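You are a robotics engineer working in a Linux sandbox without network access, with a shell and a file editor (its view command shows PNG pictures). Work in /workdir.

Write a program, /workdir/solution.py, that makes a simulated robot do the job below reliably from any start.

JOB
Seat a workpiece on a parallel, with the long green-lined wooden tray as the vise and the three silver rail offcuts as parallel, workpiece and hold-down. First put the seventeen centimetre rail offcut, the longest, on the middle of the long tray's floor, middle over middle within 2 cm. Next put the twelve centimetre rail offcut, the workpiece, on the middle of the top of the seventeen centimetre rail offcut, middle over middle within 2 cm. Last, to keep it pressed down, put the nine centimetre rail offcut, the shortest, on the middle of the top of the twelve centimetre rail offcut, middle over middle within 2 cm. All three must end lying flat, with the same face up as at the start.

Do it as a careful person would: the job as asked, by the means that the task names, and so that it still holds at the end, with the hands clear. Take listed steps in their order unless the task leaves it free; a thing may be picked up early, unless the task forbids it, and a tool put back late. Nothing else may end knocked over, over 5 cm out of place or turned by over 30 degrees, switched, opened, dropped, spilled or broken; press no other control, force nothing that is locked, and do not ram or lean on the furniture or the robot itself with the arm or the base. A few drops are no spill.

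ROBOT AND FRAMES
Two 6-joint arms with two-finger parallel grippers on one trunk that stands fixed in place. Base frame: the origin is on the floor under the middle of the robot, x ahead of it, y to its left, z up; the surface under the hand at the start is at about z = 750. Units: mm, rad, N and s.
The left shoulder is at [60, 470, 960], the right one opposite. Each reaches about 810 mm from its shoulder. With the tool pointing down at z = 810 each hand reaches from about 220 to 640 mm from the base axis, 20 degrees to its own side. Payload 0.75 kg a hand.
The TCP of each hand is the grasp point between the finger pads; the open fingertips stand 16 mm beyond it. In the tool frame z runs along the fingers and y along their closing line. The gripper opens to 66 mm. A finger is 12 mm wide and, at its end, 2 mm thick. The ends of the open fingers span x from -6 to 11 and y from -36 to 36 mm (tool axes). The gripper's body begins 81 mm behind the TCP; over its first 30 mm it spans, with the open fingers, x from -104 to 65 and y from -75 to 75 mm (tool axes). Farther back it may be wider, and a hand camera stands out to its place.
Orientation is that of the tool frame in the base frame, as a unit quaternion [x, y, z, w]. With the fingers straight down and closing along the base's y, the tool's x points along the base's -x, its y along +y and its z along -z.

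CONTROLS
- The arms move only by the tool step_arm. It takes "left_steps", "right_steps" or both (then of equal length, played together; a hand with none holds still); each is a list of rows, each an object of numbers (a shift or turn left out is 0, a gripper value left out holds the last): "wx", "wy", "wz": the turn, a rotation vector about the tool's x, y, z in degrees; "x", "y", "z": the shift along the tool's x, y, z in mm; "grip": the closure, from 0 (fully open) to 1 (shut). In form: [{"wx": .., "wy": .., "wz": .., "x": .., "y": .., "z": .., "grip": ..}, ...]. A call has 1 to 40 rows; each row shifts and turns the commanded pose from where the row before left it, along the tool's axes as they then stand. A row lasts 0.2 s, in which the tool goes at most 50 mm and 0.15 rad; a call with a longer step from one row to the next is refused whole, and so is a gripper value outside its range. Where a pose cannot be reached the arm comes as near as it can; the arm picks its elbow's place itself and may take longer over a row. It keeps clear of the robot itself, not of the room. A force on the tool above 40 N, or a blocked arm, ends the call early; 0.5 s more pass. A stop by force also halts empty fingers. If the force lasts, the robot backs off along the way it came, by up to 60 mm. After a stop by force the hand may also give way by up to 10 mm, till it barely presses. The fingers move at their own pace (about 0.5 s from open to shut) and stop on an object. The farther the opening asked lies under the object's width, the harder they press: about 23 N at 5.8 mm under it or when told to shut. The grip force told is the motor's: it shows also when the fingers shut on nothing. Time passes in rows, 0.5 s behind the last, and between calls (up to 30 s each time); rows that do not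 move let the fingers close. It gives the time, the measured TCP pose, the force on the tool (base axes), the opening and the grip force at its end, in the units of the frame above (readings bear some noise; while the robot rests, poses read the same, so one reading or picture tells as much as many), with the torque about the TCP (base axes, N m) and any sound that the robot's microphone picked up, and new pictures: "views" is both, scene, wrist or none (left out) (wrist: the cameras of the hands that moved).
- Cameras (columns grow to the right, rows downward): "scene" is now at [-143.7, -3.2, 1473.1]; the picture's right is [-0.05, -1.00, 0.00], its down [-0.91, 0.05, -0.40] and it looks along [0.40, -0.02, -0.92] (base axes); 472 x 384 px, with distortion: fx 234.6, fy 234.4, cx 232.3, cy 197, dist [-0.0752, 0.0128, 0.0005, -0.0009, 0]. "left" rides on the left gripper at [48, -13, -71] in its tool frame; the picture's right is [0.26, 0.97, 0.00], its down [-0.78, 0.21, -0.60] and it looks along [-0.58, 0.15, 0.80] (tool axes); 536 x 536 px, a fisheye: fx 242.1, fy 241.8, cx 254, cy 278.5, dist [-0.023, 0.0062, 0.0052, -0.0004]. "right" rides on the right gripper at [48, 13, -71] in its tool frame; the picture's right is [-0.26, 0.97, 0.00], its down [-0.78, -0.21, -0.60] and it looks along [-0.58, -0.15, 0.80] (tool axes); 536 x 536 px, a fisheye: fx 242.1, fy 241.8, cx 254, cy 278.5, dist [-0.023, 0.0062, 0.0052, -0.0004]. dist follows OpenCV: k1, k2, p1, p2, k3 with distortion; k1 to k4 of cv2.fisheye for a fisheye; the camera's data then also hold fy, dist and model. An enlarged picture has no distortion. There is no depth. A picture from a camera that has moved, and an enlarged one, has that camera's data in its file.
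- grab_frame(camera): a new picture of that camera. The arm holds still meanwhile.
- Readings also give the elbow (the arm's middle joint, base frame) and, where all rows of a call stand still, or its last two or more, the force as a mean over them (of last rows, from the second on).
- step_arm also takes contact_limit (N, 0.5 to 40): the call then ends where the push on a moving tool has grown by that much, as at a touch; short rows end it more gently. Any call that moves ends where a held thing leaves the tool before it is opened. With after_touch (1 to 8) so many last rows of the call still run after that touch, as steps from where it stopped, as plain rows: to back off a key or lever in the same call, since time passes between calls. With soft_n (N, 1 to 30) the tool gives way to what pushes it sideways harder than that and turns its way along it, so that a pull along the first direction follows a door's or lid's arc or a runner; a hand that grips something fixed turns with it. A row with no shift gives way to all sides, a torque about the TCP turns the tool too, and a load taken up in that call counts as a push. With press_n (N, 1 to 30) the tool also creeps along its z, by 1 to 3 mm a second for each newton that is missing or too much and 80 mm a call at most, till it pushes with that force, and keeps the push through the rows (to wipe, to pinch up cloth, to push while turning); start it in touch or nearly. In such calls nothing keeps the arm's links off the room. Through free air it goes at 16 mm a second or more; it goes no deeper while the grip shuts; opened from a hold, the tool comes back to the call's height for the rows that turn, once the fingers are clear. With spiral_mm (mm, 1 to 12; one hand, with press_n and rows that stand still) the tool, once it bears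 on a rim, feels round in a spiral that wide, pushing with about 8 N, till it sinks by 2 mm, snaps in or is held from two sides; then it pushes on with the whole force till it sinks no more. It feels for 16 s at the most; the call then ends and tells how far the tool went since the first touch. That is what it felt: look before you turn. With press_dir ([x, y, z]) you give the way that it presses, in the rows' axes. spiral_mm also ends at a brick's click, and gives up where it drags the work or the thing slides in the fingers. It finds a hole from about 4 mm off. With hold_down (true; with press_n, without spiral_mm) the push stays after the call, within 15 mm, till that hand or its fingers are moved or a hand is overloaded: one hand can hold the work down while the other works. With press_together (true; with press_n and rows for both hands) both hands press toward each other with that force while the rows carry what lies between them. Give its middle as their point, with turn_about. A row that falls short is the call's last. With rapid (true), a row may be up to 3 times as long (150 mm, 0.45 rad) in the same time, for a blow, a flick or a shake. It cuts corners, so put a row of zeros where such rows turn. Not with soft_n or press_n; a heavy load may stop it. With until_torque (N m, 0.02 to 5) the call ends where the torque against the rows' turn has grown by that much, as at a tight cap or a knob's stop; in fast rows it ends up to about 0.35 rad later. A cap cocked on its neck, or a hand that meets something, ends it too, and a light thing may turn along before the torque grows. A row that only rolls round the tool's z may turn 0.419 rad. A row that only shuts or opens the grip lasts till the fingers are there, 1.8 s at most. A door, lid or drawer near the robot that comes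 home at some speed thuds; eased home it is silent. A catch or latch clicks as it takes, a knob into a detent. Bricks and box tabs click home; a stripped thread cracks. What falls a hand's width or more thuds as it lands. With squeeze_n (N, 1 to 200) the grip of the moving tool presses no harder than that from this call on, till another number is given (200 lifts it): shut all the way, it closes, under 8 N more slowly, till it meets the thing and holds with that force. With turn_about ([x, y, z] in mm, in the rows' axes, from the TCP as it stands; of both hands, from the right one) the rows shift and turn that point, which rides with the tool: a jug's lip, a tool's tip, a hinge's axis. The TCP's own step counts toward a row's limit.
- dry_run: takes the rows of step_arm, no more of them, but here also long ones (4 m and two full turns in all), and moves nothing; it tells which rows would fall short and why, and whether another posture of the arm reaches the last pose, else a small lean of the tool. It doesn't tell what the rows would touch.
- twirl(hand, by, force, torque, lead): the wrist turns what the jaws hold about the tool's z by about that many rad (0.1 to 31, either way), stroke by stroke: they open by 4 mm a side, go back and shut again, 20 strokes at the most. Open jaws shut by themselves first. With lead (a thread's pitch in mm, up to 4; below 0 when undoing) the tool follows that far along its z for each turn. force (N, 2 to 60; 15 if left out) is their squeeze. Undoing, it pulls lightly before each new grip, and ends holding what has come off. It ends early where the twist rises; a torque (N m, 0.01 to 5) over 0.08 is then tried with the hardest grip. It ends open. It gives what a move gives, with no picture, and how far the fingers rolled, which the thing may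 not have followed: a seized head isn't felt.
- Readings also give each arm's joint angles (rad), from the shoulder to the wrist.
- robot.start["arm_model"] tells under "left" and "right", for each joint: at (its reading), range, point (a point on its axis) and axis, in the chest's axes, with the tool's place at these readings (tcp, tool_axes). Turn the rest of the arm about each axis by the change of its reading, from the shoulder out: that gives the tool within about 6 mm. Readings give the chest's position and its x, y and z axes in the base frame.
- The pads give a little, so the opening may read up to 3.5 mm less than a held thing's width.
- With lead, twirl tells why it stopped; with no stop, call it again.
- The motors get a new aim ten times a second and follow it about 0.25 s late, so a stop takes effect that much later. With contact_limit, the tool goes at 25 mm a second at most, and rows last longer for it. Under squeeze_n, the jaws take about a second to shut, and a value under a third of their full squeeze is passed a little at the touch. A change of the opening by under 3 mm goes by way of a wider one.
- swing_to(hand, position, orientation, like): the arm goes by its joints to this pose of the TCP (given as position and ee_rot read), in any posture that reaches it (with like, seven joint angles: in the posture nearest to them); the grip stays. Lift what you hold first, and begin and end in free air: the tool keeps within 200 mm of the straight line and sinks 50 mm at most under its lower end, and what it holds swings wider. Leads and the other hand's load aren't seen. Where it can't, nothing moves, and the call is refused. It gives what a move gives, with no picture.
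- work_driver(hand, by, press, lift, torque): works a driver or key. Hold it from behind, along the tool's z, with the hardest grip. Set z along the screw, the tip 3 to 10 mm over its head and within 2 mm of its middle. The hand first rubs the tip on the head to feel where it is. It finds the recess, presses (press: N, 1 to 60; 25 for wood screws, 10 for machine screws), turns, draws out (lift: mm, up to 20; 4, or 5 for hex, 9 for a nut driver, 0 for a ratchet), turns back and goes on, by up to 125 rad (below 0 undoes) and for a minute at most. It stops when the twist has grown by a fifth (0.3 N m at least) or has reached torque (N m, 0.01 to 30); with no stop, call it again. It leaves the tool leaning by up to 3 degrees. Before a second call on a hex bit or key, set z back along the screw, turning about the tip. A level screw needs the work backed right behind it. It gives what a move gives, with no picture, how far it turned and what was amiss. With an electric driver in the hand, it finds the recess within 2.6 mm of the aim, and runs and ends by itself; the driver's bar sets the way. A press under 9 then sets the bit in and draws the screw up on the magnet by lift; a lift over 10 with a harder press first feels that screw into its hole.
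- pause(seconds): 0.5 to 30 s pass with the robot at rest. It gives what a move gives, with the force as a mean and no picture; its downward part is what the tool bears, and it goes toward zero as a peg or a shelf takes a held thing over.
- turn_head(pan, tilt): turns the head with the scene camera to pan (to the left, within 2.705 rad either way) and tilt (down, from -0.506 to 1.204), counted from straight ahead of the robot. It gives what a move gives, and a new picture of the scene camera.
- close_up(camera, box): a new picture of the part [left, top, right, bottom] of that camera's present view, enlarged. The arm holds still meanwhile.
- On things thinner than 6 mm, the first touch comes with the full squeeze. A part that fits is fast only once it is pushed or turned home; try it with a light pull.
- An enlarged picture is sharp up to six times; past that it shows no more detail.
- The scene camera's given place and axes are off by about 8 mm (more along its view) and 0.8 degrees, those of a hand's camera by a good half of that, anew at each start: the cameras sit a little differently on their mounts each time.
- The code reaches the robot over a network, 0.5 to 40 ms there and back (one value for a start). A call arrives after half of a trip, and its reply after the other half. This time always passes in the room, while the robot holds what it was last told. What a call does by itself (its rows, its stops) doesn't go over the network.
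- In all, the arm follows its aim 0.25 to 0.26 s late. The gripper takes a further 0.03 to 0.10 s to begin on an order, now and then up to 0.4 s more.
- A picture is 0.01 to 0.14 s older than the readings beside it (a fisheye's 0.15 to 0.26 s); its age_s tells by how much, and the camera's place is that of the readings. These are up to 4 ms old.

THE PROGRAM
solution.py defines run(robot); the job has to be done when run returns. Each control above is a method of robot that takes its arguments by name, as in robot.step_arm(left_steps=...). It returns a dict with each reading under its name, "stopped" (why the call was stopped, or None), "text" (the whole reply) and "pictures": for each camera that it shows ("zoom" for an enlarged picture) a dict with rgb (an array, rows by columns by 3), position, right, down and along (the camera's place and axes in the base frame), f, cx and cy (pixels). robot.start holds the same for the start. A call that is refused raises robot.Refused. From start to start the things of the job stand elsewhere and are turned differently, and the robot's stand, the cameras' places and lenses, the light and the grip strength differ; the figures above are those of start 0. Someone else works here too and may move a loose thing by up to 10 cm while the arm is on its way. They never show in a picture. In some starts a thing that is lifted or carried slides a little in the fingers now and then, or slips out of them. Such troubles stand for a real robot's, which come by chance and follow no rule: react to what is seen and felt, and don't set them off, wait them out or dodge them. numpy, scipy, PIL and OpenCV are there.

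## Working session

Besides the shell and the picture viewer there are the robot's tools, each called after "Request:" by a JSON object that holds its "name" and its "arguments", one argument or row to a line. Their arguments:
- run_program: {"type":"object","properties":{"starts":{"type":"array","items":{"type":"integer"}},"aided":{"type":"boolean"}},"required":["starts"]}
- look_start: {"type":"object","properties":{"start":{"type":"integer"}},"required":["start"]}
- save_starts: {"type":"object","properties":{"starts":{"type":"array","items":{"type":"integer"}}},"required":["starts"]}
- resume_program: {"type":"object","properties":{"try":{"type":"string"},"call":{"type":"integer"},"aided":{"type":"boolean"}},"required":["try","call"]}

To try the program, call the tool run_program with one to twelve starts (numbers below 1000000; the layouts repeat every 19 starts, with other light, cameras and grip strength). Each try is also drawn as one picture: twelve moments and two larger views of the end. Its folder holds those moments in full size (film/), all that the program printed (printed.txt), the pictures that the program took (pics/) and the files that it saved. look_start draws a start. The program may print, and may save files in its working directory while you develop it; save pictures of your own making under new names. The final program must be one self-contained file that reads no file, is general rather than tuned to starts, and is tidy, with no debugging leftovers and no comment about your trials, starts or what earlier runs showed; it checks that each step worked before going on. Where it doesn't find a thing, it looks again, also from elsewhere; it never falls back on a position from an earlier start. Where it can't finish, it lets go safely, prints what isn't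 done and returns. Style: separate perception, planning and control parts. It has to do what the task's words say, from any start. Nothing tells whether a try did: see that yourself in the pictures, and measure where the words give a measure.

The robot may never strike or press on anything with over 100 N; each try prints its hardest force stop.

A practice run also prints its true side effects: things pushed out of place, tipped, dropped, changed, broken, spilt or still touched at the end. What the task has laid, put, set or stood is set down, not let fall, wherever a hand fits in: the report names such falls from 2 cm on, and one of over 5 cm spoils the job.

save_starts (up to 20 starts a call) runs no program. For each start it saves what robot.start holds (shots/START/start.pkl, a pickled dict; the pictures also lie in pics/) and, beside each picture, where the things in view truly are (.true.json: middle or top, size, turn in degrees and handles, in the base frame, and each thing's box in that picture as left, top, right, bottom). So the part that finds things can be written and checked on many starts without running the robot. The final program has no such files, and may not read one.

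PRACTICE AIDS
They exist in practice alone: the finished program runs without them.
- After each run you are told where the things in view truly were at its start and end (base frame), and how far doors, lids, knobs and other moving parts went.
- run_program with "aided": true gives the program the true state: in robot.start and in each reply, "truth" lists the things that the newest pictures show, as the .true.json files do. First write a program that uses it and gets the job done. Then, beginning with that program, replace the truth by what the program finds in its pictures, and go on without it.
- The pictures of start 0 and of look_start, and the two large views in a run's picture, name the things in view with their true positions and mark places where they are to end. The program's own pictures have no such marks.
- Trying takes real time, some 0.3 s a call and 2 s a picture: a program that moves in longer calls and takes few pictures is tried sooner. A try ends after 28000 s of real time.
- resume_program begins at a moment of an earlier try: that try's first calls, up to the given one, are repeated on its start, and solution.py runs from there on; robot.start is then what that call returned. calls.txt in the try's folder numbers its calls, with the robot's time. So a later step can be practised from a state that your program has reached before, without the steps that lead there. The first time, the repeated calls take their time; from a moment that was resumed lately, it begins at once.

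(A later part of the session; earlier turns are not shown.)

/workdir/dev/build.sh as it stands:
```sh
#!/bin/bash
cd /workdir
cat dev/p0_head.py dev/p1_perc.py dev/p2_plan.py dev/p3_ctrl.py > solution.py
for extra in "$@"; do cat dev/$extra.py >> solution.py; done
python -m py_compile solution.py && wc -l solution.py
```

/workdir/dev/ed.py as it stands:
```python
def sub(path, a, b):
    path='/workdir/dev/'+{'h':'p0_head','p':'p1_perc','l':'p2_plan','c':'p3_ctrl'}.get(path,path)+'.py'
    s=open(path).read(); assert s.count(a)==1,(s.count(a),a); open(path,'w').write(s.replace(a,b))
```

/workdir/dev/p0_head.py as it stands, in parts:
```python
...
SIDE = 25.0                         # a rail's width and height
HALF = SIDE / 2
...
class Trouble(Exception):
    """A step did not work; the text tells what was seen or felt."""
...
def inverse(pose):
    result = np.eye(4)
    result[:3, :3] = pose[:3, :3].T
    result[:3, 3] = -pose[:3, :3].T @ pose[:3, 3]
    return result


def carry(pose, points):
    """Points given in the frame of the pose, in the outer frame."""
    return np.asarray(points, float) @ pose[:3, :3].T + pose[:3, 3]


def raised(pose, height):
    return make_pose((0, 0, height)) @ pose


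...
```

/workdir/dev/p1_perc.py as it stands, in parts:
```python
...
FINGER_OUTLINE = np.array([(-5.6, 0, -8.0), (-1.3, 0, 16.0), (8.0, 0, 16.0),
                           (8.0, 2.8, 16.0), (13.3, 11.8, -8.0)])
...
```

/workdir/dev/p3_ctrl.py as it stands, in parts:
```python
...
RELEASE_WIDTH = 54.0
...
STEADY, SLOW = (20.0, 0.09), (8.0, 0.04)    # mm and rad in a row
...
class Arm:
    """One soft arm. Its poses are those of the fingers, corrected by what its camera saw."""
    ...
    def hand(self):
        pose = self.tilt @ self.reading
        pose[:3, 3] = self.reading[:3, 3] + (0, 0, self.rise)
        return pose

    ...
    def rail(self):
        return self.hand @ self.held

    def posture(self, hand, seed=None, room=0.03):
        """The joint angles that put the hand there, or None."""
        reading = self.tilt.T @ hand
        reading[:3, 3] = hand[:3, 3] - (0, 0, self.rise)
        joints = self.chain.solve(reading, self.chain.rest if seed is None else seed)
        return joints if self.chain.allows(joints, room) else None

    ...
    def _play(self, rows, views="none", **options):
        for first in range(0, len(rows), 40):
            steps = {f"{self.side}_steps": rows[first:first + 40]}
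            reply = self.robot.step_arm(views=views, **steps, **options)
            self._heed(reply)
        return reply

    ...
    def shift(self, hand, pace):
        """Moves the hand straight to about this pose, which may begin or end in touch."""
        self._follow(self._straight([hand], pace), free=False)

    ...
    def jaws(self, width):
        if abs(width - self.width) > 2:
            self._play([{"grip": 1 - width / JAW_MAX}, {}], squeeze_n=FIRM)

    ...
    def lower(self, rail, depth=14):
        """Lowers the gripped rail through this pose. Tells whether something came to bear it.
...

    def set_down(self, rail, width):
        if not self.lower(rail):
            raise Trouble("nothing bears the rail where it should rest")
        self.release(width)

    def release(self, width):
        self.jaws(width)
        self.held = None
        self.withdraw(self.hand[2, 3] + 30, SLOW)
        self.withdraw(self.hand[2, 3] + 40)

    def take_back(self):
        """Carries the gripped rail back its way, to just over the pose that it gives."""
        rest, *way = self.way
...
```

Request:
{"name": "resume_program", "arguments": {
  "try": "056_start122",
  "call": 221,
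  "aided": true
}}

```text
start 122: the program ran to its end; ended at 430 s after 9 calls; force stops 0; side effects: none; picture: runs/061_start122/film.png
truly, at the start (base frame, mm): seventeen centimetre rail offcut middle [234.0, -20.0, 763.0], turned 0.0 degrees; capture tray top [353.0, -62.0, 755.0], turned -174.0 degrees; twelve centimetre rail offcut middle [293.0, -224.0, 763.0], turned -90.0 degrees; nine centimetre rail offcut middle [277.0, 216.0, 763.0], turned -90.0 degrees; clock rocker middle [569.0, -270.0, 813.0], turned to -6.0 degrees (shut -6.0, open 6.0); clock start button middle [521.0, -248.0, 771.0], slid to -0.0 (shut 0.0, open 3.0); clock minutes button middle [521.0, -209.0, 771.0], slid to -0.0 (shut 0.0, open 3.0); clock reset button middle [521.0, -287.0, 771.0], slid to -0.0 (shut 0.0, open 3.0); clock power switch middle [521.0, -335.0, 772.0], slid to 14.0 (shut 0.0, open 14.0); chess clock middle [563.0, -270.0, 779.0], turned -90.0 degrees; eraser middle [515.0, -135.0, 756.0], turned -15.0 degrees; battery lid middle [610.0, -270.0, 778.0], turned to -0.0 degrees (shut 0.0, open 88.0); capture tray middle [353.0, -62.0, 758.0], turned -174.0 degrees; score card middle [560.0, -40.0, 750.0], turned -86.0 degrees; sponge middle [550.0, 265.0, 766.0]; pencil middle [635.0, -40.0, 754.0], turned -96.0 degrees
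truly, at the end (base frame, mm): seventeen centimetre rail offcut middle [357.0, -62.0, 768.0], turned 5.0 degrees; capture tray top [357.0, -62.0, 755.0], turned -175.0 degrees; twelve centimetre rail offcut middle [356.0, -60.0, 793.0], turned 5.0 degrees; nine centimetre rail offcut middle [360.0, -61.0, 818.0], turned -175.0 degrees; capture tray middle [357.0, -62.0, 758.0], turned -175.0 degrees; eraser middle [515.0, -135.0, 756.0], turned -15.0 degrees; score card middle [560.0, -40.0, 750.0], turned -86.0 degrees; clock minutes button middle [521.0, -209.0, 771.0], slid to -0.0 (shut 0.0, open 3.0); clock start button middle [521.0, -248.0, 771.0], slid to -0.0 (shut 0.0, open 3.0); weighing tray middle [430.0, 420.0, 758.0], turned -90.0 degrees; pencil middle [635.0, -40.0, 754.0], turned -96.0 degrees; clock reset button middle [521.0, -287.0, 771.0], slid to -0.0 (shut 0.0, open 3.0); clock rocker middle [569.0, -270.0, 813.0], turned to -6.0 degrees (shut -6.0, open 6.0); chess clock middle [563.0, -270.0, 779.0], turned -90.0 degrees; rubber stamp middle [670.0, 90.0, 789.0], turned -80.0 degrees; battery lid middle [610.0, -270.0, 778.0], turned to -0.0 degrees (shut 0.0, open 88.0)
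truly, parts that move: clock rocker turns from -6 (shut) to 6 (open) degrees: -6 at the start, -6 to -6 on the way, -6 at the end; clock start button slides from 0 (shut) to 3 (open) mm: -0 at the start, -0 to -0 on the way, -0 at the end; clock minutes button slides from 0 (shut) to 3 (open) mm: -0 at the start, -0 to -0 on the way, -0 at the end; clock reset button slides from 0 (shut) to 3 (open) mm: -0 at the start, -0 to -0 on the way, -0 at the end; clock power switch slides from 0 (shut) to 14 (open) mm: 14 at the start, 14 to 14 on the way, 14 at the end; battery lid turns from 0 (shut) to 88 (open) degrees: -0 at the start, -0 to -0 on the way, -0 at the end; battery lid catch slides from 0 (shut) to 9 (open) mm: 0 at the start, 0 to 0 on the way, 0 at the end; kitchen scale tare button slides from 0 (shut) to 2 (open) mm: -0 at the start, -0 to -0 on the way, -0 at the end
ajar [353.7, -55.7, 821.8] w 33.4 F [6.0, 10.4, 8.1] [('seve', [356.0, -62.0, 768.0], 5.0, 4), ('twel', [355.0, -60.0, 794.0], 5.0, 5), ('nine', [356.0, -61.0, 819.0], -175.0, 5)]
risen [354.0, -55.2, 828.8] w 33.5 F [1.2, 1.6, -9.1] [('seve', [357.0, -62.0, 768.0], 5.0, 0), ('twel', [356.0, -60.0, 793.0], 5.0, 0), ('nine', [360.0, -61.0, 818.0], -175.0, 0)]
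open [353.8, -54.5, 829.7] w 53.6 F [0.4, 0.6, -7.6] [('seve', [357.0, -62.0, 768.0], 5.0, 0), ('twel', [356.0, -60.0, 793.0], 5.0, 0), ('nine', [360.0, -61.0, 818.0], -175.0, 0)]
up [355.5, -37.8, 902.5] w 53.6 F [-13.9, -23.0, -2.7] [('seve', [357.0, -62.0, 768.0], 5.0, 0), ('twel', [356.0, -60.0, 793.0], 5.0, 0), ('nine', [360.0, -61.0, 818.0], -175.0, 0)]
```

```bash
cd /workdir; cp dev/final_v15.py solution.py
```

```text
(no output)
```

```bash
cd /workdir/dev; mkdir -p old/v15; cp p0_head.py p1_perc.py p2_plan.py p3_ctrl.py old/v15/; PYTHONPATH=. python - <<'E'
from ed import sub
sub('c', '''        return self.hand @ self.held

''', '''        return self.hand @ self.held

    @property
    def grips_deep(self):
        """Whether the fingertips are near the gripped rail's underside, or even past it."""
        return carry(inverse(self.held), FINGER_OUTLINE[1:3])[:, 2].min() < 3.5 - HALF

''')
sub('c', '''    def set_down(self, rail, width):
        if not self.lower(rail):
            raise Trouble("nothing bears the rail where it should rest")
        self.release(width)
''', '''    def set_down(self, rail, width):
        """Lowers the gripped rail till it rests at about this pose, and lets go of it.

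        A deep fingertip may stand on the rail below and drag it, so it rises before opening wide.
        """
        if not self.lower(rail):
            raise Trouble("nothing bears the rail where it should rest")
        if self.grips_deep:
            self.jaws(SIDE + 6)
            self.held = None
            self.shift(raised(self.hand, 6), SLOW)
        self.release(width)
''')
E
cat > forcedeep.py <<'E'


_deep = Arm.grips_deep.fget
Arm.grips_deep = property(lambda arm: _p("  DEEP", _deep(arm)) or True)
_jaws, _rel = Arm.jaws, Arm.release
def _truths(arm, tag):
    arm._play([{}], views="wrist"); _p("  REL", tag, arm.hand[:3, 3], *(_tr(n) for n in _NM.values()))
def _jaws2(arm, width):
    if width == SIDE + 6: _truths(arm, "before")
    if width == RELEASE_WIDTH: _truths(arm, "risen ")
    _jaws(arm, width)
Arm.jaws = _jaws2
E
cd ..; dev/build.sh harness forcedeep; awk 'length>100' dev/p3_ctrl.py
```

```text
1668 solution.py
```

Request:
{"name": "run_program", "arguments": {
  "starts": [0,1,2,3,4,5,6,7],
  "aided": true
}}

```text
start 0: the program ran to its end; ended at 244 s after 158 calls; force stops 0; side effects: none; picture: runs/062_start0/film.png
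truly, at the start (base frame, mm): seventeen centimetre rail offcut middle [246.0, 83.0, 763.0], turned 0.0 degrees; capture tray top [373.0, -53.0, 755.0], turned 3.0 degrees; twelve centimetre rail offcut middle [285.0, -267.0, 763.0], turned -90.0 degrees; nine centimetre rail offcut middle [333.0, 343.0, 763.0], turned -90.0 degrees; capture tray middle [373.0, -53.0, 758.0], turned 3.0 degrees; eraser middle [515.0, -135.0, 756.0], turned -15.0 degrees; clock minutes button middle [521.0, -209.0, 771.0], slid to -0.0 (shut 0.0, open 3.0); clock start button middle [521.0, -248.0, 771.0], slid to -0.0 (shut 0.0, open 3.0); score card middle [560.0, -40.0, 750.0], turned -86.0 degrees; clock rocker middle [569.0, -270.0, 813.0], turned to -6.0 degrees (shut -6.0, open 6.0); clock reset button middle [521.0, -287.0, 771.0], slid to -0.0 (shut 0.0, open 3.0); chess clock middle [563.0, -270.0, 779.0], turned -90.0 degrees; clock power switch middle [521.0, -335.0, 772.0], slid to 14.0 (shut 0.0, open 14.0); pencil middle [635.0, -40.0, 754.0], turned -96.0 degrees; battery lid middle [610.0, -270.0, 778.0], turned to -0.0 degrees (shut 0.0, open 88.0); sponge middle [550.0, 265.0, 766.0]
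truly, at the end (base frame, mm): seventeen centimetre rail offcut middle [375.0, -52.0, 768.0], turned 3.0 degrees; capture tray top [373.0, -53.0, 755.0], turned 3.0 degrees; twelve centimetre rail offcut middle [376.0, -50.0, 793.0], turned 3.0 degrees; nine centimetre rail offcut middle [376.0, -50.0, 818.0], turned 3.0 degrees; weighing tray middle [430.0, 420.0, 758.0], turned -90.0 degrees; clock rocker middle [569.0, -270.0, 813.0], turned to -6.0 degrees (shut -6.0, open 6.0); kitchen scale tare button middle [564.0, 365.0, 769.0], slid to -0.0 (shut 0.0, open 2.0); clock start button middle [521.0, -248.0, 771.0], slid to -0.0 (shut 0.0, open 3.0); sponge middle [550.0, 265.0, 766.0]; clock minutes button middle [521.0, -209.0, 771.0], slid to -0.0 (shut 0.0, open 3.0); chess clock middle [563.0, -270.0, 779.0], turned -90.0 degrees; black king middle [608.0, -563.0, 834.0], turned -96.0 degrees; battery lid middle [610.0, -270.0, 778.0], turned to -0.0 degrees (shut 0.0, open 88.0); eraser middle [515.0, -135.0, 756.0], turned -15.0 degrees; black pawn middle [663.0, -512.0, 813.0], turned -90.0 degrees; kitchen scale middle [650.0, 420.0, 759.0], turned -90.0 degrees
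truly, parts that move: clock minutes button slides from 0 (shut) to 3 (open) mm: -0 at the start, -0 to -0 on the way, -0 at the end; clock start button slides from 0 (shut) to 3 (open) mm: -0 at the start, -0 to -0 on the way, -0 at the end; clock rocker turns from -6 (shut) to 6 (open) degrees: -6 at the start, -6 to -6 on the way, -6 at the end; clock reset button slides from 0 (shut) to 3 (open) mm: -0 at the start, -0 to -0 on the way, -0 at the end; clock power switch slides from 0 (shut) to 14 (open) mm: 14 at the start, 14 to 14 on the way, 14 at the end; battery lid turns from 0 (shut) to 88 (open) degrees: -0 at the start, -0 to -0 on the way, -0 at the end; battery lid catch slides from 0 (shut) to 9 (open) mm: 0 at the start, 0 to 0 on the way, 0 at the end; kitchen scale tare button slides from 0 (shut) to 2 (open) mm: -0 at the start, -0 to -0 on the way, -0 at the end
Setback: the rail is not seen under the hand.
The three rails are stacked in the middle of the tray.
170r5 170r0 120r0 90l15 calls 158 pics 39 t 244 real 552

start 1: the program ran to its end; ended at 209 s after 142 calls; force stops 0; side effects: none; picture: runs/062_start1/film.png
truly, at the start (base frame, mm): seventeen centimetre rail offcut middle [243.0, -123.0, 763.0], turned 0.0 degrees; capture tray top [333.0, -27.0, 755.0], turned -180.0 degrees; twelve centimetre rail offcut middle [384.0, -399.0, 763.0], turned -90.0 degrees; nine centimetre rail offcut middle [405.0, 224.0, 763.0], turned -90.0 degrees; capture tray middle [333.0, -27.0, 758.0], turned -180.0 degrees; clock start button middle [521.0, -298.0, 771.0], slid to -0.0 (shut 0.0, open 3.0); clock reset button middle [521.0, -337.0, 771.0], slid to -0.0 (shut 0.0, open 3.0); clock minutes button middle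 [521.0, -259.0, 771.0], slid to -0.0 (shut 0.0, open 3.0); clock rocker middle [569.0, -320.0, 813.0], turned to -6.0 degrees (shut -6.0, open 6.0); clock power switch middle [521.0, -385.0, 772.0], slid to 14.0 (shut 0.0, open 14.0); chess clock middle [563.0, -320.0, 779.0], turned -90.0 degrees; eraser middle [515.0, -185.0, 756.0], turned -15.0 degrees; score card middle [560.0, -90.0, 750.0], turned -86.0 degrees; sponge middle [550.0, 215.0, 766.0]; battery lid middle [610.0, -320.0, 778.0], turned to -0.0 degrees (shut 0.0, open 88.0); rubber stamp middle [670.0, 40.0, 789.0], turned -80.0 degrees
truly, at the end (base frame, mm): seventeen centimetre rail offcut middle [337.0, -24.0, 768.0], turned 0.0 degrees; capture tray top [333.0, -27.0, 755.0], turned -180.0 degrees; twelve centimetre rail offcut middle [335.0, -23.0, 793.0], turned 0.0 degrees; nine centimetre rail offcut middle [333.0, -24.0, 818.0], turned -180.0 degrees; weighing tray middle [430.0, 370.0, 758.0], turned -90.0 degrees; clock rocker middle [569.0, -320.0, 813.0], turned to -6.0 degrees (shut -6.0, open 6.0); chess clock middle [563.0, -320.0, 779.0], turned -90.0 degrees; kitchen scale tare button middle [564.0, 315.0, 769.0], slid to -0.0 (shut 0.0, open 2.0); battery lid middle [610.0, -320.0, 778.0], turned to -0.0 degrees (shut 0.0, open 88.0); sponge middle [550.0, 215.0, 766.0]; eraser middle [515.0, -185.0, 756.0], turned -15.0 degrees; black king middle [608.0, -613.0, 834.0], turned -96.0 degrees; kitchen scale middle [650.0, 370.0, 759.0], turned -90.0 degrees
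truly, parts that move: clock start button slides from 0 (shut) to 3 (open) mm: -0 at the start, -0 to -0 on the way, -0 at the end; clock reset button slides from 0 (shut) to 3 (open) mm: -0 at the start, -0 to -0 on the way, -0 at the end; clock minutes button slides from 0 (shut) to 3 (open) mm: -0 at the start, -0 to -0 on the way, -0 at the end; clock rocker turns from -6 (shut) to 6 (open) degrees: -6 at the start, -6 to -6 on the way, -6 at the end; clock power switch slides from 0 (shut) to 14 (open) mm: 14 at the start, 14 to 14 on the way, 14 at the end; battery lid turns from 0 (shut) to 88 (open) degrees: -0 at the start, -0 to -0 on the way, -0 at the end; kitchen scale tare button slides from 0 (shut) to 2 (open) mm: -0 at the start, -0 to -0 on the way, -0 at the end; battery lid catch slides from 0 (shut) to 9 (open) mm: 0 at the start, 0 to 0 on the way, 0 at the end
The three rails are stacked in the middle of the tray.
170r0 120r0 90l5 calls 142 pics 30 t 209 real 484

start 2: the program ran to its end; ended at 376 s after 244 calls; force stops 0; side effects: none; picture: runs/062_start2/film.png
truly, at the start (base frame, mm): seventeen centimetre rail offcut middle [323.0, -74.0, 763.0], turned 0.0 degrees; capture tray top [491.0, -25.0, 755.0], turned -2.0 degrees; twelve centimetre rail offcut middle [404.0, -244.0, 763.0], turned -90.0 degrees; nine centimetre rail offcut middle [432.0, 181.0, 763.0], turned -90.0 degrees; clock rocker middle [619.0, -320.0, 813.0], turned to -6.0 degrees (shut -6.0, open 6.0); clock start button middle [571.0, -298.0, 771.0], slid to -0.0 (shut 0.0, open 3.0); clock reset button middle [571.0, -337.0, 771.0], slid to -0.0 (shut 0.0, open 3.0); clock minutes button middle [571.0, -259.0, 771.0], slid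 to -0.0 (shut 0.0, open 3.0); clock power switch middle [571.0, -385.0, 772.0], slid to 14.0 (shut 0.0, open 14.0); chess clock middle [613.0, -320.0, 779.0], turned -90.0 degrees; eraser middle [565.0, -185.0, 756.0], turned -15.0 degrees; battery lid middle [660.0, -320.0, 778.0], turned to -0.0 degrees (shut 0.0, open 88.0); battery lid catch middle [666.0, -358.0, 781.0], slid to 0.0 (shut 0.0, open 9.0); capture tray middle [491.0, -25.0, 758.0], turned -2.0 degrees; score card middle [610.0, -90.0, 750.0], turned -86.0 degrees; sponge middle [600.0, 215.0, 766.0]
truly, at the end (base frame, mm): seventeen centimetre rail offcut middle [492.0, -26.0, 768.0], turned -2.0 degrees; capture tray top [491.0, -25.0, 755.0], turned -2.0 degrees; twelve centimetre rail offcut middle [494.0, -28.0, 793.0], turned 178.0 degrees; nine centimetre rail offcut middle [493.0, -30.0, 818.0], turned 178.0 degrees; weighing tray middle [480.0, 370.0, 758.0], turned -90.0 degrees; clock rocker middle [619.0, -320.0, 813.0], turned to -6.0 degrees (shut -6.0, open 6.0); chess clock middle [613.0, -320.0, 779.0], turned -90.0 degrees; kitchen scale tare button middle [614.0, 315.0, 769.0], slid to -0.0 (shut 0.0, open 2.0); eraser middle [565.0, -185.0, 756.0], turned -15.0 degrees; sponge middle [600.0, 215.0, 766.0]
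truly, parts that move: clock rocker turns from -6 (shut) to 6 (open) degrees: -6 at the start, -6 to -6 on the way, -6 at the end; clock start button slides from 0 (shut) to 3 (open) mm: -0 at the start, -0 to -0 on the way, -0 at the end; clock reset button slides from 0 (shut) to 3 (open) mm: -0 at the start, -0 to -0 on the way, -0 at the end; clock minutes button slides from 0 (shut) to 3 (open) mm: -0 at the start, -0 to -0 on the way, -0 at the end; clock power switch slides from 0 (shut) to 14 (open) mm: 14 at the start, 14 to 14 on the way, 14 at the end; battery lid turns from 0 (shut) to 88 (open) degrees: -0 at the start, -0 to -0 on the way, -0 at the end; battery lid catch slides from 0 (shut) to 9 (open) mm: 0 at the start, 0 to 0 on the way, 0 at the end; kitchen scale tare button slides from 0 (shut) to 2 (open) mm: -0 at the start, -0 to -0 on the way, -0 at the end
Setback: the rail is not seen under the hand.
The three rails are stacked in the middle of the tray.
170r20 170r0relay 170r20 120r20 90l0relay 90r20 calls 244 pics 59 t 376 real 768

start 3: the program ran to its end; ended at 292 s after 192 calls; force stops 0; side effects: none; picture: runs/062_start3/film.png
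truly, at the start (base frame, mm): seventeen centimetre rail offcut middle [253.0, 27.0, 763.0], turned 0.0 degrees; capture tray top [376.0, -114.0, 755.0], turned -6.0 degrees; twelve centimetre rail offcut middle [263.0, -292.0, 763.0], turned -90.0 degrees; nine centimetre rail offcut middle [412.0, 327.0, 763.0], turned -90.0 degrees; sponge middle [550.0, 265.0, 766.0]; capture tray middle [376.0, -114.0, 758.0], turned -6.0 degrees; weighing tray middle [430.0, 420.0, 758.0], turned -90.0 degrees; eraser middle [515.0, -135.0, 756.0], turned -15.0 degrees; clock minutes button middle [521.0, -209.0, 771.0], slid to -0.0 (shut 0.0, open 3.0); rubber stamp middle [670.0, 90.0, 789.0], turned -80.0 degrees; clock start button middle [521.0, -248.0, 771.0], slid to -0.0 (shut 0.0, open 3.0); score card middle [560.0, -40.0, 750.0], turned -86.0 degrees; clock rocker middle [569.0, -270.0, 813.0], turned to -6.0 degrees (shut -6.0, open 6.0); clock reset button middle [521.0, -287.0, 771.0], slid to -0.0 (shut 0.0, open 3.0); chess clock middle [563.0, -270.0, 779.0], turned -90.0 degrees; pencil middle [635.0, -40.0, 754.0], turned -96.0 degrees
truly, at the end (base frame, mm): seventeen centimetre rail offcut middle [378.0, -113.0, 768.0], turned -6.0 degrees; capture tray top [376.0, -114.0, 755.0], turned -6.0 degrees; twelve centimetre rail offcut middle [379.0, -114.0, 793.0], turned -6.0 degrees; nine centimetre rail offcut middle [380.0, -112.0, 818.0], turned 174.0 degrees; weighing tray middle [430.0, 420.0, 758.0], turned -90.0 degrees; clock rocker middle [569.0, -270.0, 813.0], turned to -6.0 degrees (shut -6.0, open 6.0); kitchen scale tare button middle [564.0, 365.0, 769.0], slid to -0.0 (shut 0.0, open 2.0); sponge middle [550.0, 265.0, 766.0]; chess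 clock middle [563.0, -270.0, 779.0], turned -90.0 degrees; capture tray middle [376.0, -114.0, 758.0], turned -6.0 degrees; black king middle [608.0, -563.0, 834.0], turned -96.0 degrees; battery lid middle [610.0, -270.0, 778.0], turned to -0.0 degrees (shut 0.0, open 88.0); eraser middle [515.0, -135.0, 756.0], turned -15.0 degrees; black pawn middle [663.0, -512.0, 813.0], turned -90.0 degrees; kitchen scale middle [650.0, 420.0, 759.0], turned -90.0 degrees
truly, parts that move: clock minutes button slides from 0 (shut) to 3 (open) mm: -0 at the start, -0 to -0 on the way, -0 at the end; clock start button slides from 0 (shut) to 3 (open) mm: -0 at the start, -0 to -0 on the way, -0 at the end; clock rocker turns from -6 (shut) to 6 (open) degrees: -6 at the start, -6 to -6 on the way, -6 at the end; clock reset button slides from 0 (shut) to 3 (open) mm: -0 at the start, -0 to -0 on the way, -0 at the end; battery lid turns from 0 (shut) to 88 (open) degrees: -0 at the start, -0 to -0 on the way, -0 at the end; battery lid catch slides from 0 (shut) to 9 (open) mm: 0 at the start, 0 to 0 on the way, 0 at the end; clock power switch slides from 0 (shut) to 14 (open) mm: 14 at the start, 14 to 14 on the way, 14 at the end; kitchen scale tare button slides from 0 (shut) to 2 (open) mm: -0 at the start, -0 to -0 on the way, -0 at the end
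The three rails are stacked in the middle of the tray.
170r0 120r0 90l0relay 90r0 calls 192 pics 42 t 292 real 635

start 4: the program ran to its end; ended at 230 s after 147 calls; force stops 0; side effects: none; picture: runs/062_start4/film.png
truly, at the start (base frame, mm): seventeen centimetre rail offcut middle [235.0, -58.0, 763.0], turned 0.0 degrees; capture tray top [380.0, -50.0, 755.0], turned 0.0 degrees; twelve centimetre rail offcut middle [290.0, -374.0, 763.0], turned -90.0 degrees; nine centimetre rail offcut middle [267.0, 185.0, 763.0], turned -90.0 degrees; capture tray middle [380.0, -50.0, 758.0], turned 0.0 degrees; clock rocker middle [569.0, -320.0, 813.0], turned to -6.0 degrees (shut -6.0, open 6.0); clock reset button middle [521.0, -337.0, 771.0], slid to -0.0 (shut 0.0, open 3.0); clock start button middle [521.0, -298.0, 771.0], slid to -0.0 (shut 0.0, open 3.0); chess clock middle [563.0, -320.0, 779.0], turned -90.0 degrees; battery lid catch middle [616.0, -358.0, 781.0], slid to 0.0 (shut 0.0, open 9.0); battery lid middle [610.0, -320.0, 778.0], turned to -0.0 degrees (shut 0.0, open 88.0); sponge middle [550.0, 215.0, 766.0]; eraser middle [515.0, -185.0, 756.0], turned -15.0 degrees; score card middle [560.0, -90.0, 750.0], turned -86.0 degrees; black king middle [608.0, -613.0, 834.0], turned -96.0 degrees; weighing tray middle [430.0, 370.0, 758.0], turned -90.0 degrees
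truly, at the end (base frame, mm): seventeen centimetre rail offcut middle [379.0, -49.0, 768.0], turned 0.0 degrees; capture tray top [380.0, -50.0, 755.0], turned 0.0 degrees; twelve centimetre rail offcut middle [381.0, -47.0, 793.0], turned -180.0 degrees; nine centimetre rail offcut middle [379.0, -47.0, 818.0], turned 0.0 degrees; weighing tray middle [430.0, 370.0, 758.0], turned -90.0 degrees; clock rocker middle [569.0, -320.0, 813.0], turned to -6.0 degrees (shut -6.0, open 6.0); clock minutes button middle [521.0, -259.0, 771.0], slid to -0.0 (shut 0.0, open 3.0); kitchen scale tare button middle [564.0, 315.0, 769.0], slid to -0.0 (shut 0.0, open 2.0); chess clock middle [563.0, -320.0, 779.0], turned -90.0 degrees; sponge middle [550.0, 215.0, 766.0]; battery lid middle [610.0, -320.0, 778.0], turned to -0.0 degrees (shut 0.0, open 88.0); eraser middle [515.0, -185.0, 756.0], turned -15.0 degrees; black king middle [608.0, -613.0, 834.0], turned -96.0 degrees; kitchen scale middle [650.0, 370.0, 759.0], turned -90.0 degrees
truly, parts that move: clock rocker turns from -6 (shut) to 6 (open) degrees: -6 at the start, -6 to -6 on the way, -6 at the end; clock reset button slides from 0 (shut) to 3 (open) mm: -0 at the start, -0 to -0 on the way, -0 at the end; clock start button slides from 0 (shut) to 3 (open) mm: -0 at the start, -0 to -0 on the way, -0 at the end; battery lid catch slides from 0 (shut) to 9 (open) mm: 0 at the start, 0 to 0 on the way, 0 at the end; battery lid turns from 0 (shut) to 88 (open) degrees: -0 at the start, -0 to -0 on the way, -0 at the end; clock minutes button slides from 0 (shut) to 3 (open) mm: -0 at the start, -0 to -0 on the way, -0 at the end; kitchen scale tare button slides from 0 (shut) to 2 (open) mm: -0 at the start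, -0 to -0 on the way, -0 at the end; clock power switch slides from 0 (shut) to 14 (open) mm: 14 at the start, 14 to 14 on the way, 14 at the end
The three rails are stacked in the middle of the tray.
170r0 120r5 90l15 calls 147 pics 33 t 230 real 520

start 5: the program ran to its end; ended at 213 s after 143 calls; force stops 0; side effects: none; picture: runs/062_start5/film.png
truly, at the start (base frame, mm): seventeen centimetre rail offcut middle [257.0, -127.0, 763.0], turned 0.0 degrees; capture tray top [380.0, -8.0, 755.0], turned -176.0 degrees; twelve centimetre rail offcut middle [317.0, -301.0, 763.0], turned -90.0 degrees; nine centimetre rail offcut middle [307.0, 242.0, 763.0], turned -90.0 degrees; capture tray middle [380.0, -8.0, 758.0], turned -176.0 degrees; clock minutes button middle [521.0, -259.0, 771.0], slid to -0.0 (shut 0.0, open 3.0); clock rocker middle [569.0, -320.0, 813.0], turned to -6.0 degrees (shut -6.0, open 6.0); clock start button middle [521.0, -298.0, 771.0], slid to -0.0 (shut 0.0, open 3.0); clock reset button middle [521.0, -337.0, 771.0], slid to -0.0 (shut 0.0, open 3.0); eraser middle [515.0, -185.0, 756.0], turned -15.0 degrees; chess clock middle [563.0, -320.0, 779.0], turned -90.0 degrees; clock power switch middle [521.0, -385.0, 772.0], slid to 14.0 (shut 0.0, open 14.0); sponge middle [550.0, 215.0, 766.0]; score card middle [560.0, -90.0, 750.0], turned -86.0 degrees; battery lid middle [610.0, -320.0, 778.0], turned to -0.0 degrees (shut 0.0, open 88.0); battery lid catch middle [616.0, -358.0, 781.0], slid to 0.0 (shut 0.0, open 9.0)
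truly, at the end (base frame, mm): seventeen centimetre rail offcut middle [381.0, -6.0, 768.0], turned 4.0 degrees; capture tray top [380.0, -8.0, 755.0], turned -176.0 degrees; twelve centimetre rail offcut middle [383.0, -4.0, 793.0], turned 4.0 degrees; nine centimetre rail offcut middle [382.0, -6.0, 818.0], turned -176.0 degrees; weighing tray middle [430.0, 370.0, 758.0], turned -90.0 degrees; clock rocker middle [569.0, -320.0, 813.0], turned to -6.0 degrees (shut -6.0, open 6.0); clock start button middle [521.0, -298.0, 771.0], slid to -0.0 (shut 0.0, open 3.0); clock minutes button middle [521.0, -259.0, 771.0], slid to -0.0 (shut 0.0, open 3.0); kitchen scale tare button middle [564.0, 315.0, 769.0], slid to -0.0 (shut 0.0, open 2.0); chess clock middle [563.0, -320.0, 779.0], turned -90.0 degrees; sponge middle [550.0, 215.0, 766.0]; battery lid middle [610.0, -320.0, 778.0], turned to -0.0 degrees (shut 0.0, open 88.0); eraser middle [515.0, -185.0, 756.0], turned -15.0 degrees; black king middle [608.0, -613.0, 834.0], turned -96.0 degrees; kitchen scale middle [650.0, 370.0, 759.0], turned -90.0 degrees
truly, parts that move: clock minutes button slides from 0 (shut) to 3 (open) mm: -0 at the start, -0 to -0 on the way, -0 at the end; clock rocker turns from -6 (shut) to 6 (open) degrees: -6 at the start, -6 to -6 on the way, -6 at the end; clock start button slides from 0 (shut) to 3 (open) mm: -0 at the start, -0 to -0 on the way, -0 at the end; clock reset button slides from 0 (shut) to 3 (open) mm: -0 at the start, -0 to -0 on the way, -0 at the end; clock power switch slides from 0 (shut) to 14 (open) mm: 14 at the start, 14 to 14 on the way, 14 at the end; battery lid turns from 0 (shut) to 88 (open) degrees: -0 at the start, -0 to -0 on the way,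 -0 at the end; battery lid catch slides from 0 (shut) to 9 (open) mm: 0 at the start, 0 to 0 on the way, 0 at the end; kitchen scale tare button slides from 0 (shut) to 2 (open) mm: -0 at the start, -0 to -0 on the way, -0 at the end
The three rails are stacked in the middle of the tray.
170r0 120r5 90l5 calls 143 pics 31 t 213 real 483

start 6: the program ran to its end; ended at 336 s after 222 calls; force stops 0; side effects: none; picture: runs/062_start6/film.png
truly, at the start (base frame, mm): seventeen centimetre rail offcut middle [283.0, -133.0, 763.0], turned 0.0 degrees; capture tray top [386.0, -120.0, 755.0], turned 5.0 degrees; twelve centimetre rail offcut middle [370.0, -307.0, 763.0], turned -90.0 degrees; nine centimetre rail offcut middle [378.0, 134.0, 763.0], turned -90.0 degrees; capture tray middle [386.0, -120.0, 758.0], turned 5.0 degrees; clock rocker middle [569.0, -320.0, 813.0], turned to -6.0 degrees (shut -6.0, open 6.0); clock start button middle [521.0, -298.0, 771.0], slid to -0.0 (shut 0.0, open 3.0); clock minutes button middle [521.0, -259.0, 771.0], slid to -0.0 (shut 0.0, open 3.0); clock reset button middle [521.0, -337.0, 771.0], slid to -0.0 (shut 0.0, open 3.0); clock power switch middle [521.0, -385.0, 772.0], slid to 14.0 (shut 0.0, open 14.0); chess clock middle [563.0, -320.0, 779.0], turned -90.0 degrees; eraser middle [515.0, -185.0, 756.0], turned -15.0 degrees; score card middle [560.0, -90.0, 750.0], turned -86.0 degrees; sponge middle [550.0, 215.0, 766.0]; battery lid middle [610.0, -320.0, 778.0], turned to -0.0 degrees (shut 0.0, open 88.0); rubber stamp middle [670.0, 40.0, 789.0], turned -80.0 degrees
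truly, at the end (base frame, mm): seventeen centimetre rail offcut middle [388.0, -117.0, 768.0], turned 6.0 degrees; capture tray top [386.0, -120.0, 755.0], turned 5.0 degrees; twelve centimetre rail offcut middle [390.0, -116.0, 793.0], turned 6.0 degrees; nine centimetre rail offcut middle [392.0, -113.0, 818.0], turned -172.0 degrees; weighing tray middle [430.0, 370.0, 758.0], turned -90.0 degrees; clock rocker middle [569.0, -320.0, 813.0], turned to -6.0 degrees (shut -6.0, open 6.0); chess clock middle [563.0, -320.0, 779.0], turned -90.0 degrees; kitchen scale tare button middle [564.0, 315.0, 769.0], slid to -0.0 (shut 0.0, open 2.0); capture tray middle [386.0, -120.0, 758.0], turned 5.0 degrees; battery lid middle [610.0, -320.0, 778.0], turned to -0.0 degrees (shut 0.0, open 88.0); sponge middle [550.0, 215.0, 766.0]; eraser middle [515.0, -185.0, 756.0], turned -15.0 degrees; black king middle [608.0, -613.0, 834.0], turned -96.0 degrees; kitchen scale middle [650.0, 370.0, 759.0], turned -90.0 degrees
truly, parts that move: clock rocker turns from -6 (shut) to 6 (open) degrees: -6 at the start, -6 to -6 on the way, -6 at the end; clock start button slides from 0 (shut) to 3 (open) mm: -0 at the start, -0 to -0 on the way, -0 at the end; clock minutes button slides from 0 (shut) to 3 (open) mm: -0 at the start, -0 to -0 on the way, -0 at the end; clock reset button slides from 0 (shut) to 3 (open) mm: -0 at the start, -0 to -0 on the way, -0 at the end; clock power switch slides from 0 (shut) to 14 (open) mm: 14 at the start, 14 to 14 on the way, 14 at the end; battery lid turns from 0 (shut) to 88 (open) degrees: -0 at the start, -0 to -0 on the way, -0 at the end; kitchen scale tare button slides from 0 (shut) to 2 (open) mm: -0 at the start, -0 to -0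 on the way, -0 at the end; battery lid catch slides from 0 (shut) to 9 (open) mm: 0 at the start, 0 to 0 on the way, 0 at the end
Setback: the rail has slid to the fingertips.
The three rails are stacked in the middle of the tray.
170r0 120r0 120r0 90l0relay 90r0 calls 222 pics 48 t 336 real 718

start 7: the program ran to its end; ended at 213 s after 140 calls; force stops 0; side effects: none; picture: runs/062_start7/film.png
truly, at the start (base frame, mm): seventeen centimetre rail offcut middle [325.0, -51.0, 763.0], turned 0.0 degrees; capture tray top [422.0, 9.0, 755.0], turned 178.0 degrees; twelve centimetre rail offcut middle [473.0, -235.0, 763.0], turned -90.0 degrees; nine centimetre rail offcut middle [333.0, 233.0, 763.0], turned -90.0 degrees; clock minutes button middle [571.0, -159.0, 771.0], slid to -0.0 (shut 0.0, open 3.0); clock start button middle [571.0, -198.0, 771.0], slid to -0.0 (shut 0.0, open 3.0); capture tray middle [422.0, 9.0, 758.0], turned 178.0 degrees; clock reset button middle [571.0, -237.0, 771.0], slid to -0.0 (shut 0.0, open 3.0); clock rocker middle [619.0, -220.0, 813.0], turned to -6.0 degrees (shut -6.0, open 6.0); eraser middle [565.0, -85.0, 756.0], turned -15.0 degrees; chess clock middle [613.0, -220.0, 779.0], turned -90.0 degrees; score card middle [610.0, 10.0, 750.0], turned -86.0 degrees; pencil middle [685.0, 10.0, 754.0], turned -96.0 degrees; sponge middle [600.0, 315.0, 766.0]
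truly, at the end (base frame, mm): seventeen centimetre rail offcut middle [422.0, 9.0, 768.0], turned -2.0 degrees; capture tray top [422.0, 9.0, 755.0], turned 178.0 degrees; twelve centimetre rail offcut middle [423.0, 11.0, 793.0], turned -2.0 degrees; nine centimetre rail offcut middle [423.0, 12.0, 818.0], turned 178.0 degrees; weighing tray middle [480.0, 470.0, 758.0], turned -90.0 degrees; sponge middle [600.0, 315.0, 766.0]; kitchen scale tare button middle [614.0, 415.0, 769.0], slid to -0.0 (shut 0.0, open 2.0); clock reset button middle [571.0, -237.0, 771.0], slid to -0.0 (shut 0.0, open 3.0); clock rocker middle [619.0, -220.0, 813.0], turned to -6.0 degrees (shut -6.0, open 6.0); black king middle [658.0, -513.0, 834.0], turned -96.0 degrees; chess clock middle [613.0, -220.0, 779.0], turned -90.0 degrees
truly, parts that move: clock minutes button slides from 0 (shut) to 3 (open) mm: -0 at the start, -0 to -0 on the way, -0 at the end; clock start button slides from 0 (shut) to 3 (open) mm: -0 at the start, -0 to -0 on the way, -0 at the end; clock reset button slides from 0 (shut) to 3 (open) mm: -0 at the start, -0 to -0 on the way, -0 at the end; clock rocker turns from -6 (shut) to 6 (open) degrees: -6 at the start, -6 to -6 on the way, -6 at the end; kitchen scale tare button slides from 0 (shut) to 2 (open) mm: -0 at the start, -0 to -0 on the way, -0 at the end; clock power switch slides from 0 (shut) to 14 (open) mm: 14 at the start, 14 to 14 on the way, 14 at the end; ink pad lid turns from 0 (shut) to 130 (open) degrees: -0 at the start, -0 to -0 on the way, -0 at the end; battery lid turns from 0 (shut) to 88 (open) degrees: -0 at the start, -0 to -0 on the way, -0 at the end
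The three rails are stacked in the middle of the tray.
170r15 120r15 90l10 calls 140 pics 31 t 213 real 463
```

```bash
cd /workdir; cp dev/final_v15.py solution.py; R=$(ls runs | tail -n 1 | cut -d_ -f1); for d in runs/${R}_*; do echo $d; grep -h -E "DEEP|REL|STOPPED" $d/trace.txt | cut -c1-170; done
```

```text
runs/062_start0
  DEEP False
  REL before [373.9 -50.9 775.6] true [375.0, -52.0, 768.0] 3.0 true [285.0, -267.0, 763.0] -90.0 true [333.0, 343.0, 763.0] -90.0
  REL risen  [372.9 -53.1 778.5] true [375.0, -52.0, 768.0] 3.0 true [285.0, -267.0, 763.0] -90.0 true [333.0, 343.0, 763.0] -90.0
  DEEP False
  REL before [375.2 -46.9 804.6] true [375.0, -52.0, 768.0] 3.0 true [376.0, -50.0, 793.0] 3.0 true [333.0, 343.0, 763.0] -90.0
  REL risen  [376.2 -45.8 812.4] true [375.0, -52.0, 768.0] 3.0 true [376.0, -50.0, 793.0] 3.0 true [333.0, 343.0, 763.0] -90.0
  DEEP False
  REL before [374.7 -52.5 829.6] true [375.0, -52.0, 768.0] 3.0 true [376.0, -50.0, 793.0] 3.0 true [376.0, -49.0, 818.0] 3.0
  REL risen  [375.6 -53.4 840.3] true [375.0, -52.0, 768.0] 3.0 true [376.0, -50.0, 793.0] 3.0 true [376.0, -50.0, 818.0] 3.0
runs/062_start1
  DEEP False
  REL before [334.4 -18.3 782. ] true [337.0, -24.0, 768.0] 0.0 true [384.0, -399.0, 763.0] -90.0 true [405.0, 224.0, 763.0] -90.0
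  REL risen  [334.9 -17.2 790.5] true [337.0, -24.0, 768.0] 0.0 true [384.0, -399.0, 763.0] -90.0 true [405.0, 224.0, 763.0] -90.0
  DEEP False
  REL before [331.6 -16.8 798.9] true [337.0, -24.0, 768.0] 0.0 true [336.0, -23.0, 793.0] 0.0 true [405.0, 224.0, 763.0] -90.0
  REL risen  [331.5 -18.1 804.8] true [337.0, -24.0, 768.0] 0.0 true [336.0, -23.0, 793.0] 0.0 true [405.0, 224.0, 763.0] -90.0
  DEEP False
  REL before [334.3 -27.3 825.8] true [337.0, -24.0, 768.0] 0.0 true [336.0, -23.0, 793.0] 0.0 true [334.0, -24.0, 818.0] -180.0 TILT1
  REL risen  [332.6 -26.1 831.9] true [337.0, -24.0, 768.0] 0.0 true [335.0, -23.0, 793.0] 0.0 true [333.0, -24.0, 818.0] -180.0
runs/062_start2
  DEEP False
  REL before [ 380.6 -104.1  772.7] true [382.0, -112.0, 763.0] -2.0 true [404.0, -244.0, 763.0] -90.0 true [432.0, 181.0, 763.0] -90.0
  DEEP False
  REL before [489.7 -21.3 776.2] true [492.0, -26.0, 768.0] -2.0 true [404.0, -244.0, 763.0] -90.0 true [432.0, 181.0, 763.0] -90.0
  REL risen  [488.3 -23.  782.3] true [492.0, -26.0, 768.0] -2.0 true [404.0, -244.0, 763.0] -90.0 true [432.0, 181.0, 763.0] -90.0
  DEEP False
  REL before [491.5 -23.7 801.9] true [492.0, -26.0, 768.0] -2.0 true [494.0, -29.0, 793.0] 178.0 true [432.0, 181.0, 763.0] -90.0
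  REL risen  [493.3 -21.2 813.7] true [492.0, -26.0, 768.0] -2.0 true [494.0, -29.0, 793.0] 178.0 true [432.0, 181.0, 763.0] -90.0
  DEEP False
  REL before [390.5  65.  772.2] true [492.0, -26.0, 768.0] -2.0 true [494.0, -29.0, 793.0] 178.0 true [390.0, 66.0, 763.0] 179.0 TILT1
  DEEP False
  REL before [490.  -23.8 828.3] true [492.0, -26.0, 768.0] -2.0 true [494.0, -28.0, 793.0] 178.0 true [493.0, -30.0, 819.0] 178.0 TILT1
  REL risen  [489.3 -21.6 837.1] true [492.0, -26.0, 768.0] -2.0 true [494.0, -28.0, 793.0] 178.0 true [493.0, -30.0, 818.0] 178.0
runs/062_start3
  DEEP True
  REL before [ 377.9 -113.9  773.1] true [378.0, -114.0, 768.0] -6.0 true [263.0, -292.0, 763.0] -90.0 true [412.0, 327.0, 763.0] -90.0
  REL risen  [ 376.9 -114.9  778.3] true [378.0, -114.0, 768.0] -6.0 true [263.0, -292.0, 763.0] -90.0 true [412.0, 327.0, 763.0] -90.0
  DEEP False
  REL before [ 379.6 -108.9  799.7] true [378.0, -113.0, 768.0] -6.0 true [378.0, -115.0, 793.0] -6.0 true [412.0, 327.0, 763.0] -90.0
  REL risen  [ 378.8 -105.5  808.3] true [378.0, -113.0, 768.0] -6.0 true [379.0, -114.0, 793.0] -6.0 true [412.0, 327.0, 763.0] -90.0
  DEEP False
  REL before [279.5 -11.4 773.3] true [378.0, -113.0, 768.0] -6.0 true [379.0, -114.0, 793.0] -6.0 true [278.0, -12.0, 763.0] 174.0
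  DEEP False
  REL before [ 381.  -106.6  825.1] true [378.0, -113.0, 768.0] -6.0 true [379.0, -114.0, 793.0] -6.0 true [380.0, -112.0, 818.0] 174.0 TILT1
  REL risen  [ 380.2 -104.4  833. ] true [378.0, -113.0, 768.0] -6.0 true [379.0, -114.0, 793.0] -6.0 true [380.0, -112.0, 818.0] 174.0
runs/062_start4
  DEEP False
  REL before [377.  -47.7 776.7] true [379.0, -49.0, 769.0] 0.0 TILT1 true [290.0, -374.0, 763.0] -90.0 true [267.0, 185.0, 763.0] -90.0
  REL risen  [376.8 -47.3 786.4] true [379.0, -49.0, 768.0] 0.0 true [290.0, -374.0, 763.0] -90.0 true [267.0, 185.0, 763.0] -90.0
  DEEP True
  REL before [379.  -40.8 798.9] true [379.0, -49.0, 768.0] 0.0 true [381.0, -47.0, 793.0] -180.0 TILT1 true [267.0, 185.0, 763.0] -90.0
  REL risen  [381.7 -39.6 809.5] true [379.0, -49.0, 768.0] 0.0 true [381.0, -47.0, 793.0] -180.0 true [267.0, 185.0, 763.0] -90.0
  DEEP False
  REL before [376.6 -50.8 826. ] true [379.0, -49.0, 768.0] 0.0 true [381.0, -47.0, 793.0] -180.0 true [379.0, -47.0, 818.0] 0.0 TILT1
  REL risen  [376.5 -51.5 836.6] true [379.0, -49.0, 768.0] 0.0 true [381.0, -47.0, 793.0] -180.0 true [379.0, -47.0, 818.0] 0.0
runs/062_start5
  DEEP False
  REL before [382.9  -4.1 774.8] true [382.0, -6.0, 768.0] 4.0 true [317.0, -301.0, 763.0] -90.0 true [307.0, 242.0, 763.0] -90.0
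  REL risen  [380.1  -6.6 778.2] true [381.0, -6.0, 768.0] 4.0 true [317.0, -301.0, 763.0] -90.0 true [307.0, 242.0, 763.0] -90.0
  DEEP False
  REL before [383.2  -0.5 801.5] true [381.0, -6.0, 768.0] 4.0 true [382.0, -4.0, 793.0] 4.0 TILT1 true [307.0, 242.0, 763.0] -90.0
  REL risen  [384.1   0.9 809.7] true [381.0, -6.0, 768.0] 4.0 true [382.0, -4.0, 793.0] 4.0 true [307.0, 242.0, 763.0] -90.0
  DEEP False
  REL before [382.   -8.4 828.1] true [381.0, -6.0, 768.0] 4.0 true [382.0, -4.0, 793.0] 4.0 true [381.0, -6.0, 818.0] -176.0
  REL risen  [382.4  -7.7 833.4] true [381.0, -6.0, 768.0] 4.0 true [383.0, -4.0, 793.0] 4.0 true [382.0, -6.0, 818.0] -176.0
runs/062_start6
  DEEP False
  REL before [ 386.3 -112.   776.1] true [388.0, -118.0, 768.0] 5.0 true [370.0, -307.0, 763.0] -90.0 true [378.0, 134.0, 763.0] -90.0
  REL risen  [ 386.  -111.9  782.6] true [388.0, -118.0, 768.0] 6.0 true [370.0, -307.0, 763.0] -90.0 true [378.0, 134.0, 763.0] -90.0
  DEEP False
  REL before [ 387.9 -112.2  802.3] true [388.0, -118.0, 768.0] 6.0 true [389.0, -117.0, 793.0] 6.0 true [378.0, 134.0, 763.0] -90.0
  REL risen  [ 387.3 -111.7  809.2] true [388.0, -118.0, 768.0] 6.0 true [389.0, -117.0, 793.0] 6.0 true [378.0, 134.0, 763.0] -90.0
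  DEEP False
  REL before [266.4 -42.6 771.4] true [388.0, -118.0, 768.0] 6.0 true [389.0, -117.0, 793.0] 6.0 true [268.0, -39.0, 763.0] -174.0
  DEEP True
  REL before [ 391.7 -109.1  824.3] true [388.0, -117.0, 768.0] 6.0 true [390.0, -116.0, 793.0] 6.0 true [392.0, -113.0, 818.0] -172.0 TILT1
  REL risen  [ 390.5 -110.1  827.7] true [388.0, -117.0, 768.0] 6.0 true [390.0, -116.0, 793.0] 6.0 true [392.0, -113.0, 818.0] -172.0
runs/062_start7
  DEEP False
  REL before [426.    5.7 776.9] true [422.0, 9.0, 768.0] -2.0 TILT1 true [473.0, -235.0, 763.0] -90.0 true [333.0, 233.0, 763.0] -90.0
  REL risen  [425.8   6.2 786.5] true [422.0, 9.0, 768.0] -2.0 true [473.0, -235.0, 763.0] -90.0 true [333.0, 233.0, 763.0] -90.0
  DEEP False
  REL before [426.6   7.3 804. ] true [422.0, 9.0, 768.0] -2.0 true [423.0, 11.0, 793.0] -2.0 true [333.0, 233.0, 763.0] -90.0
  REL risen  [427.8   8.8 813.5] true [422.0, 9.0, 768.0] -2.0 true [423.0, 12.0, 793.0] -2.0 true [333.0, 233.0, 763.0] -90.0
  DEEP False
  REL before [423.    7.7 828.4] true [422.0, 9.0, 768.0] -2.0 true [423.0, 11.0, 793.0] -2.0 true [423.0, 12.0, 819.0] 178.0 TILT2
  REL risen  [423.6   6.8 833.2] true [422.0, 9.0, 768.0] -2.0 true [423.0, 11.0, 793.0] -2.0 true [423.0, 12.0, 818.0] 178.0
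```

```bash
cd /workdir; dev/build.sh; awk 'length>100' solution.py; python dev/unused.py; cp solution.py dev/final_v16.py; diff dev/final_v15.py solution.py; md5sum solution.py
```

```text
1558 solution.py
unused def run
928a929,933
>     @property
>     def grips_deep(self):
>         """Whether the fingertips are near the gripped rail's underside, or even past it."""
>         return carry(inverse(self.held), FINGER_OUTLINE[1:3])[:, 2].min() < 3.5 - HALF
> 
1094a1100,1103
>         """Lowers the gripped rail till it rests at about this pose, and lets go of it.
> 
>         A deep fingertip may stand on the rail below and drag it, so it rises before opening wide.
>         """
1096a1106,1109
>         if self.grips_deep:
>             self.jaws(SIDE + 6)
>             self.held = None
>             self.shift(raised(self.hand, 6), SLOW)
efed2d61b4e8f126f704a37d61c024a7  solution.py
```

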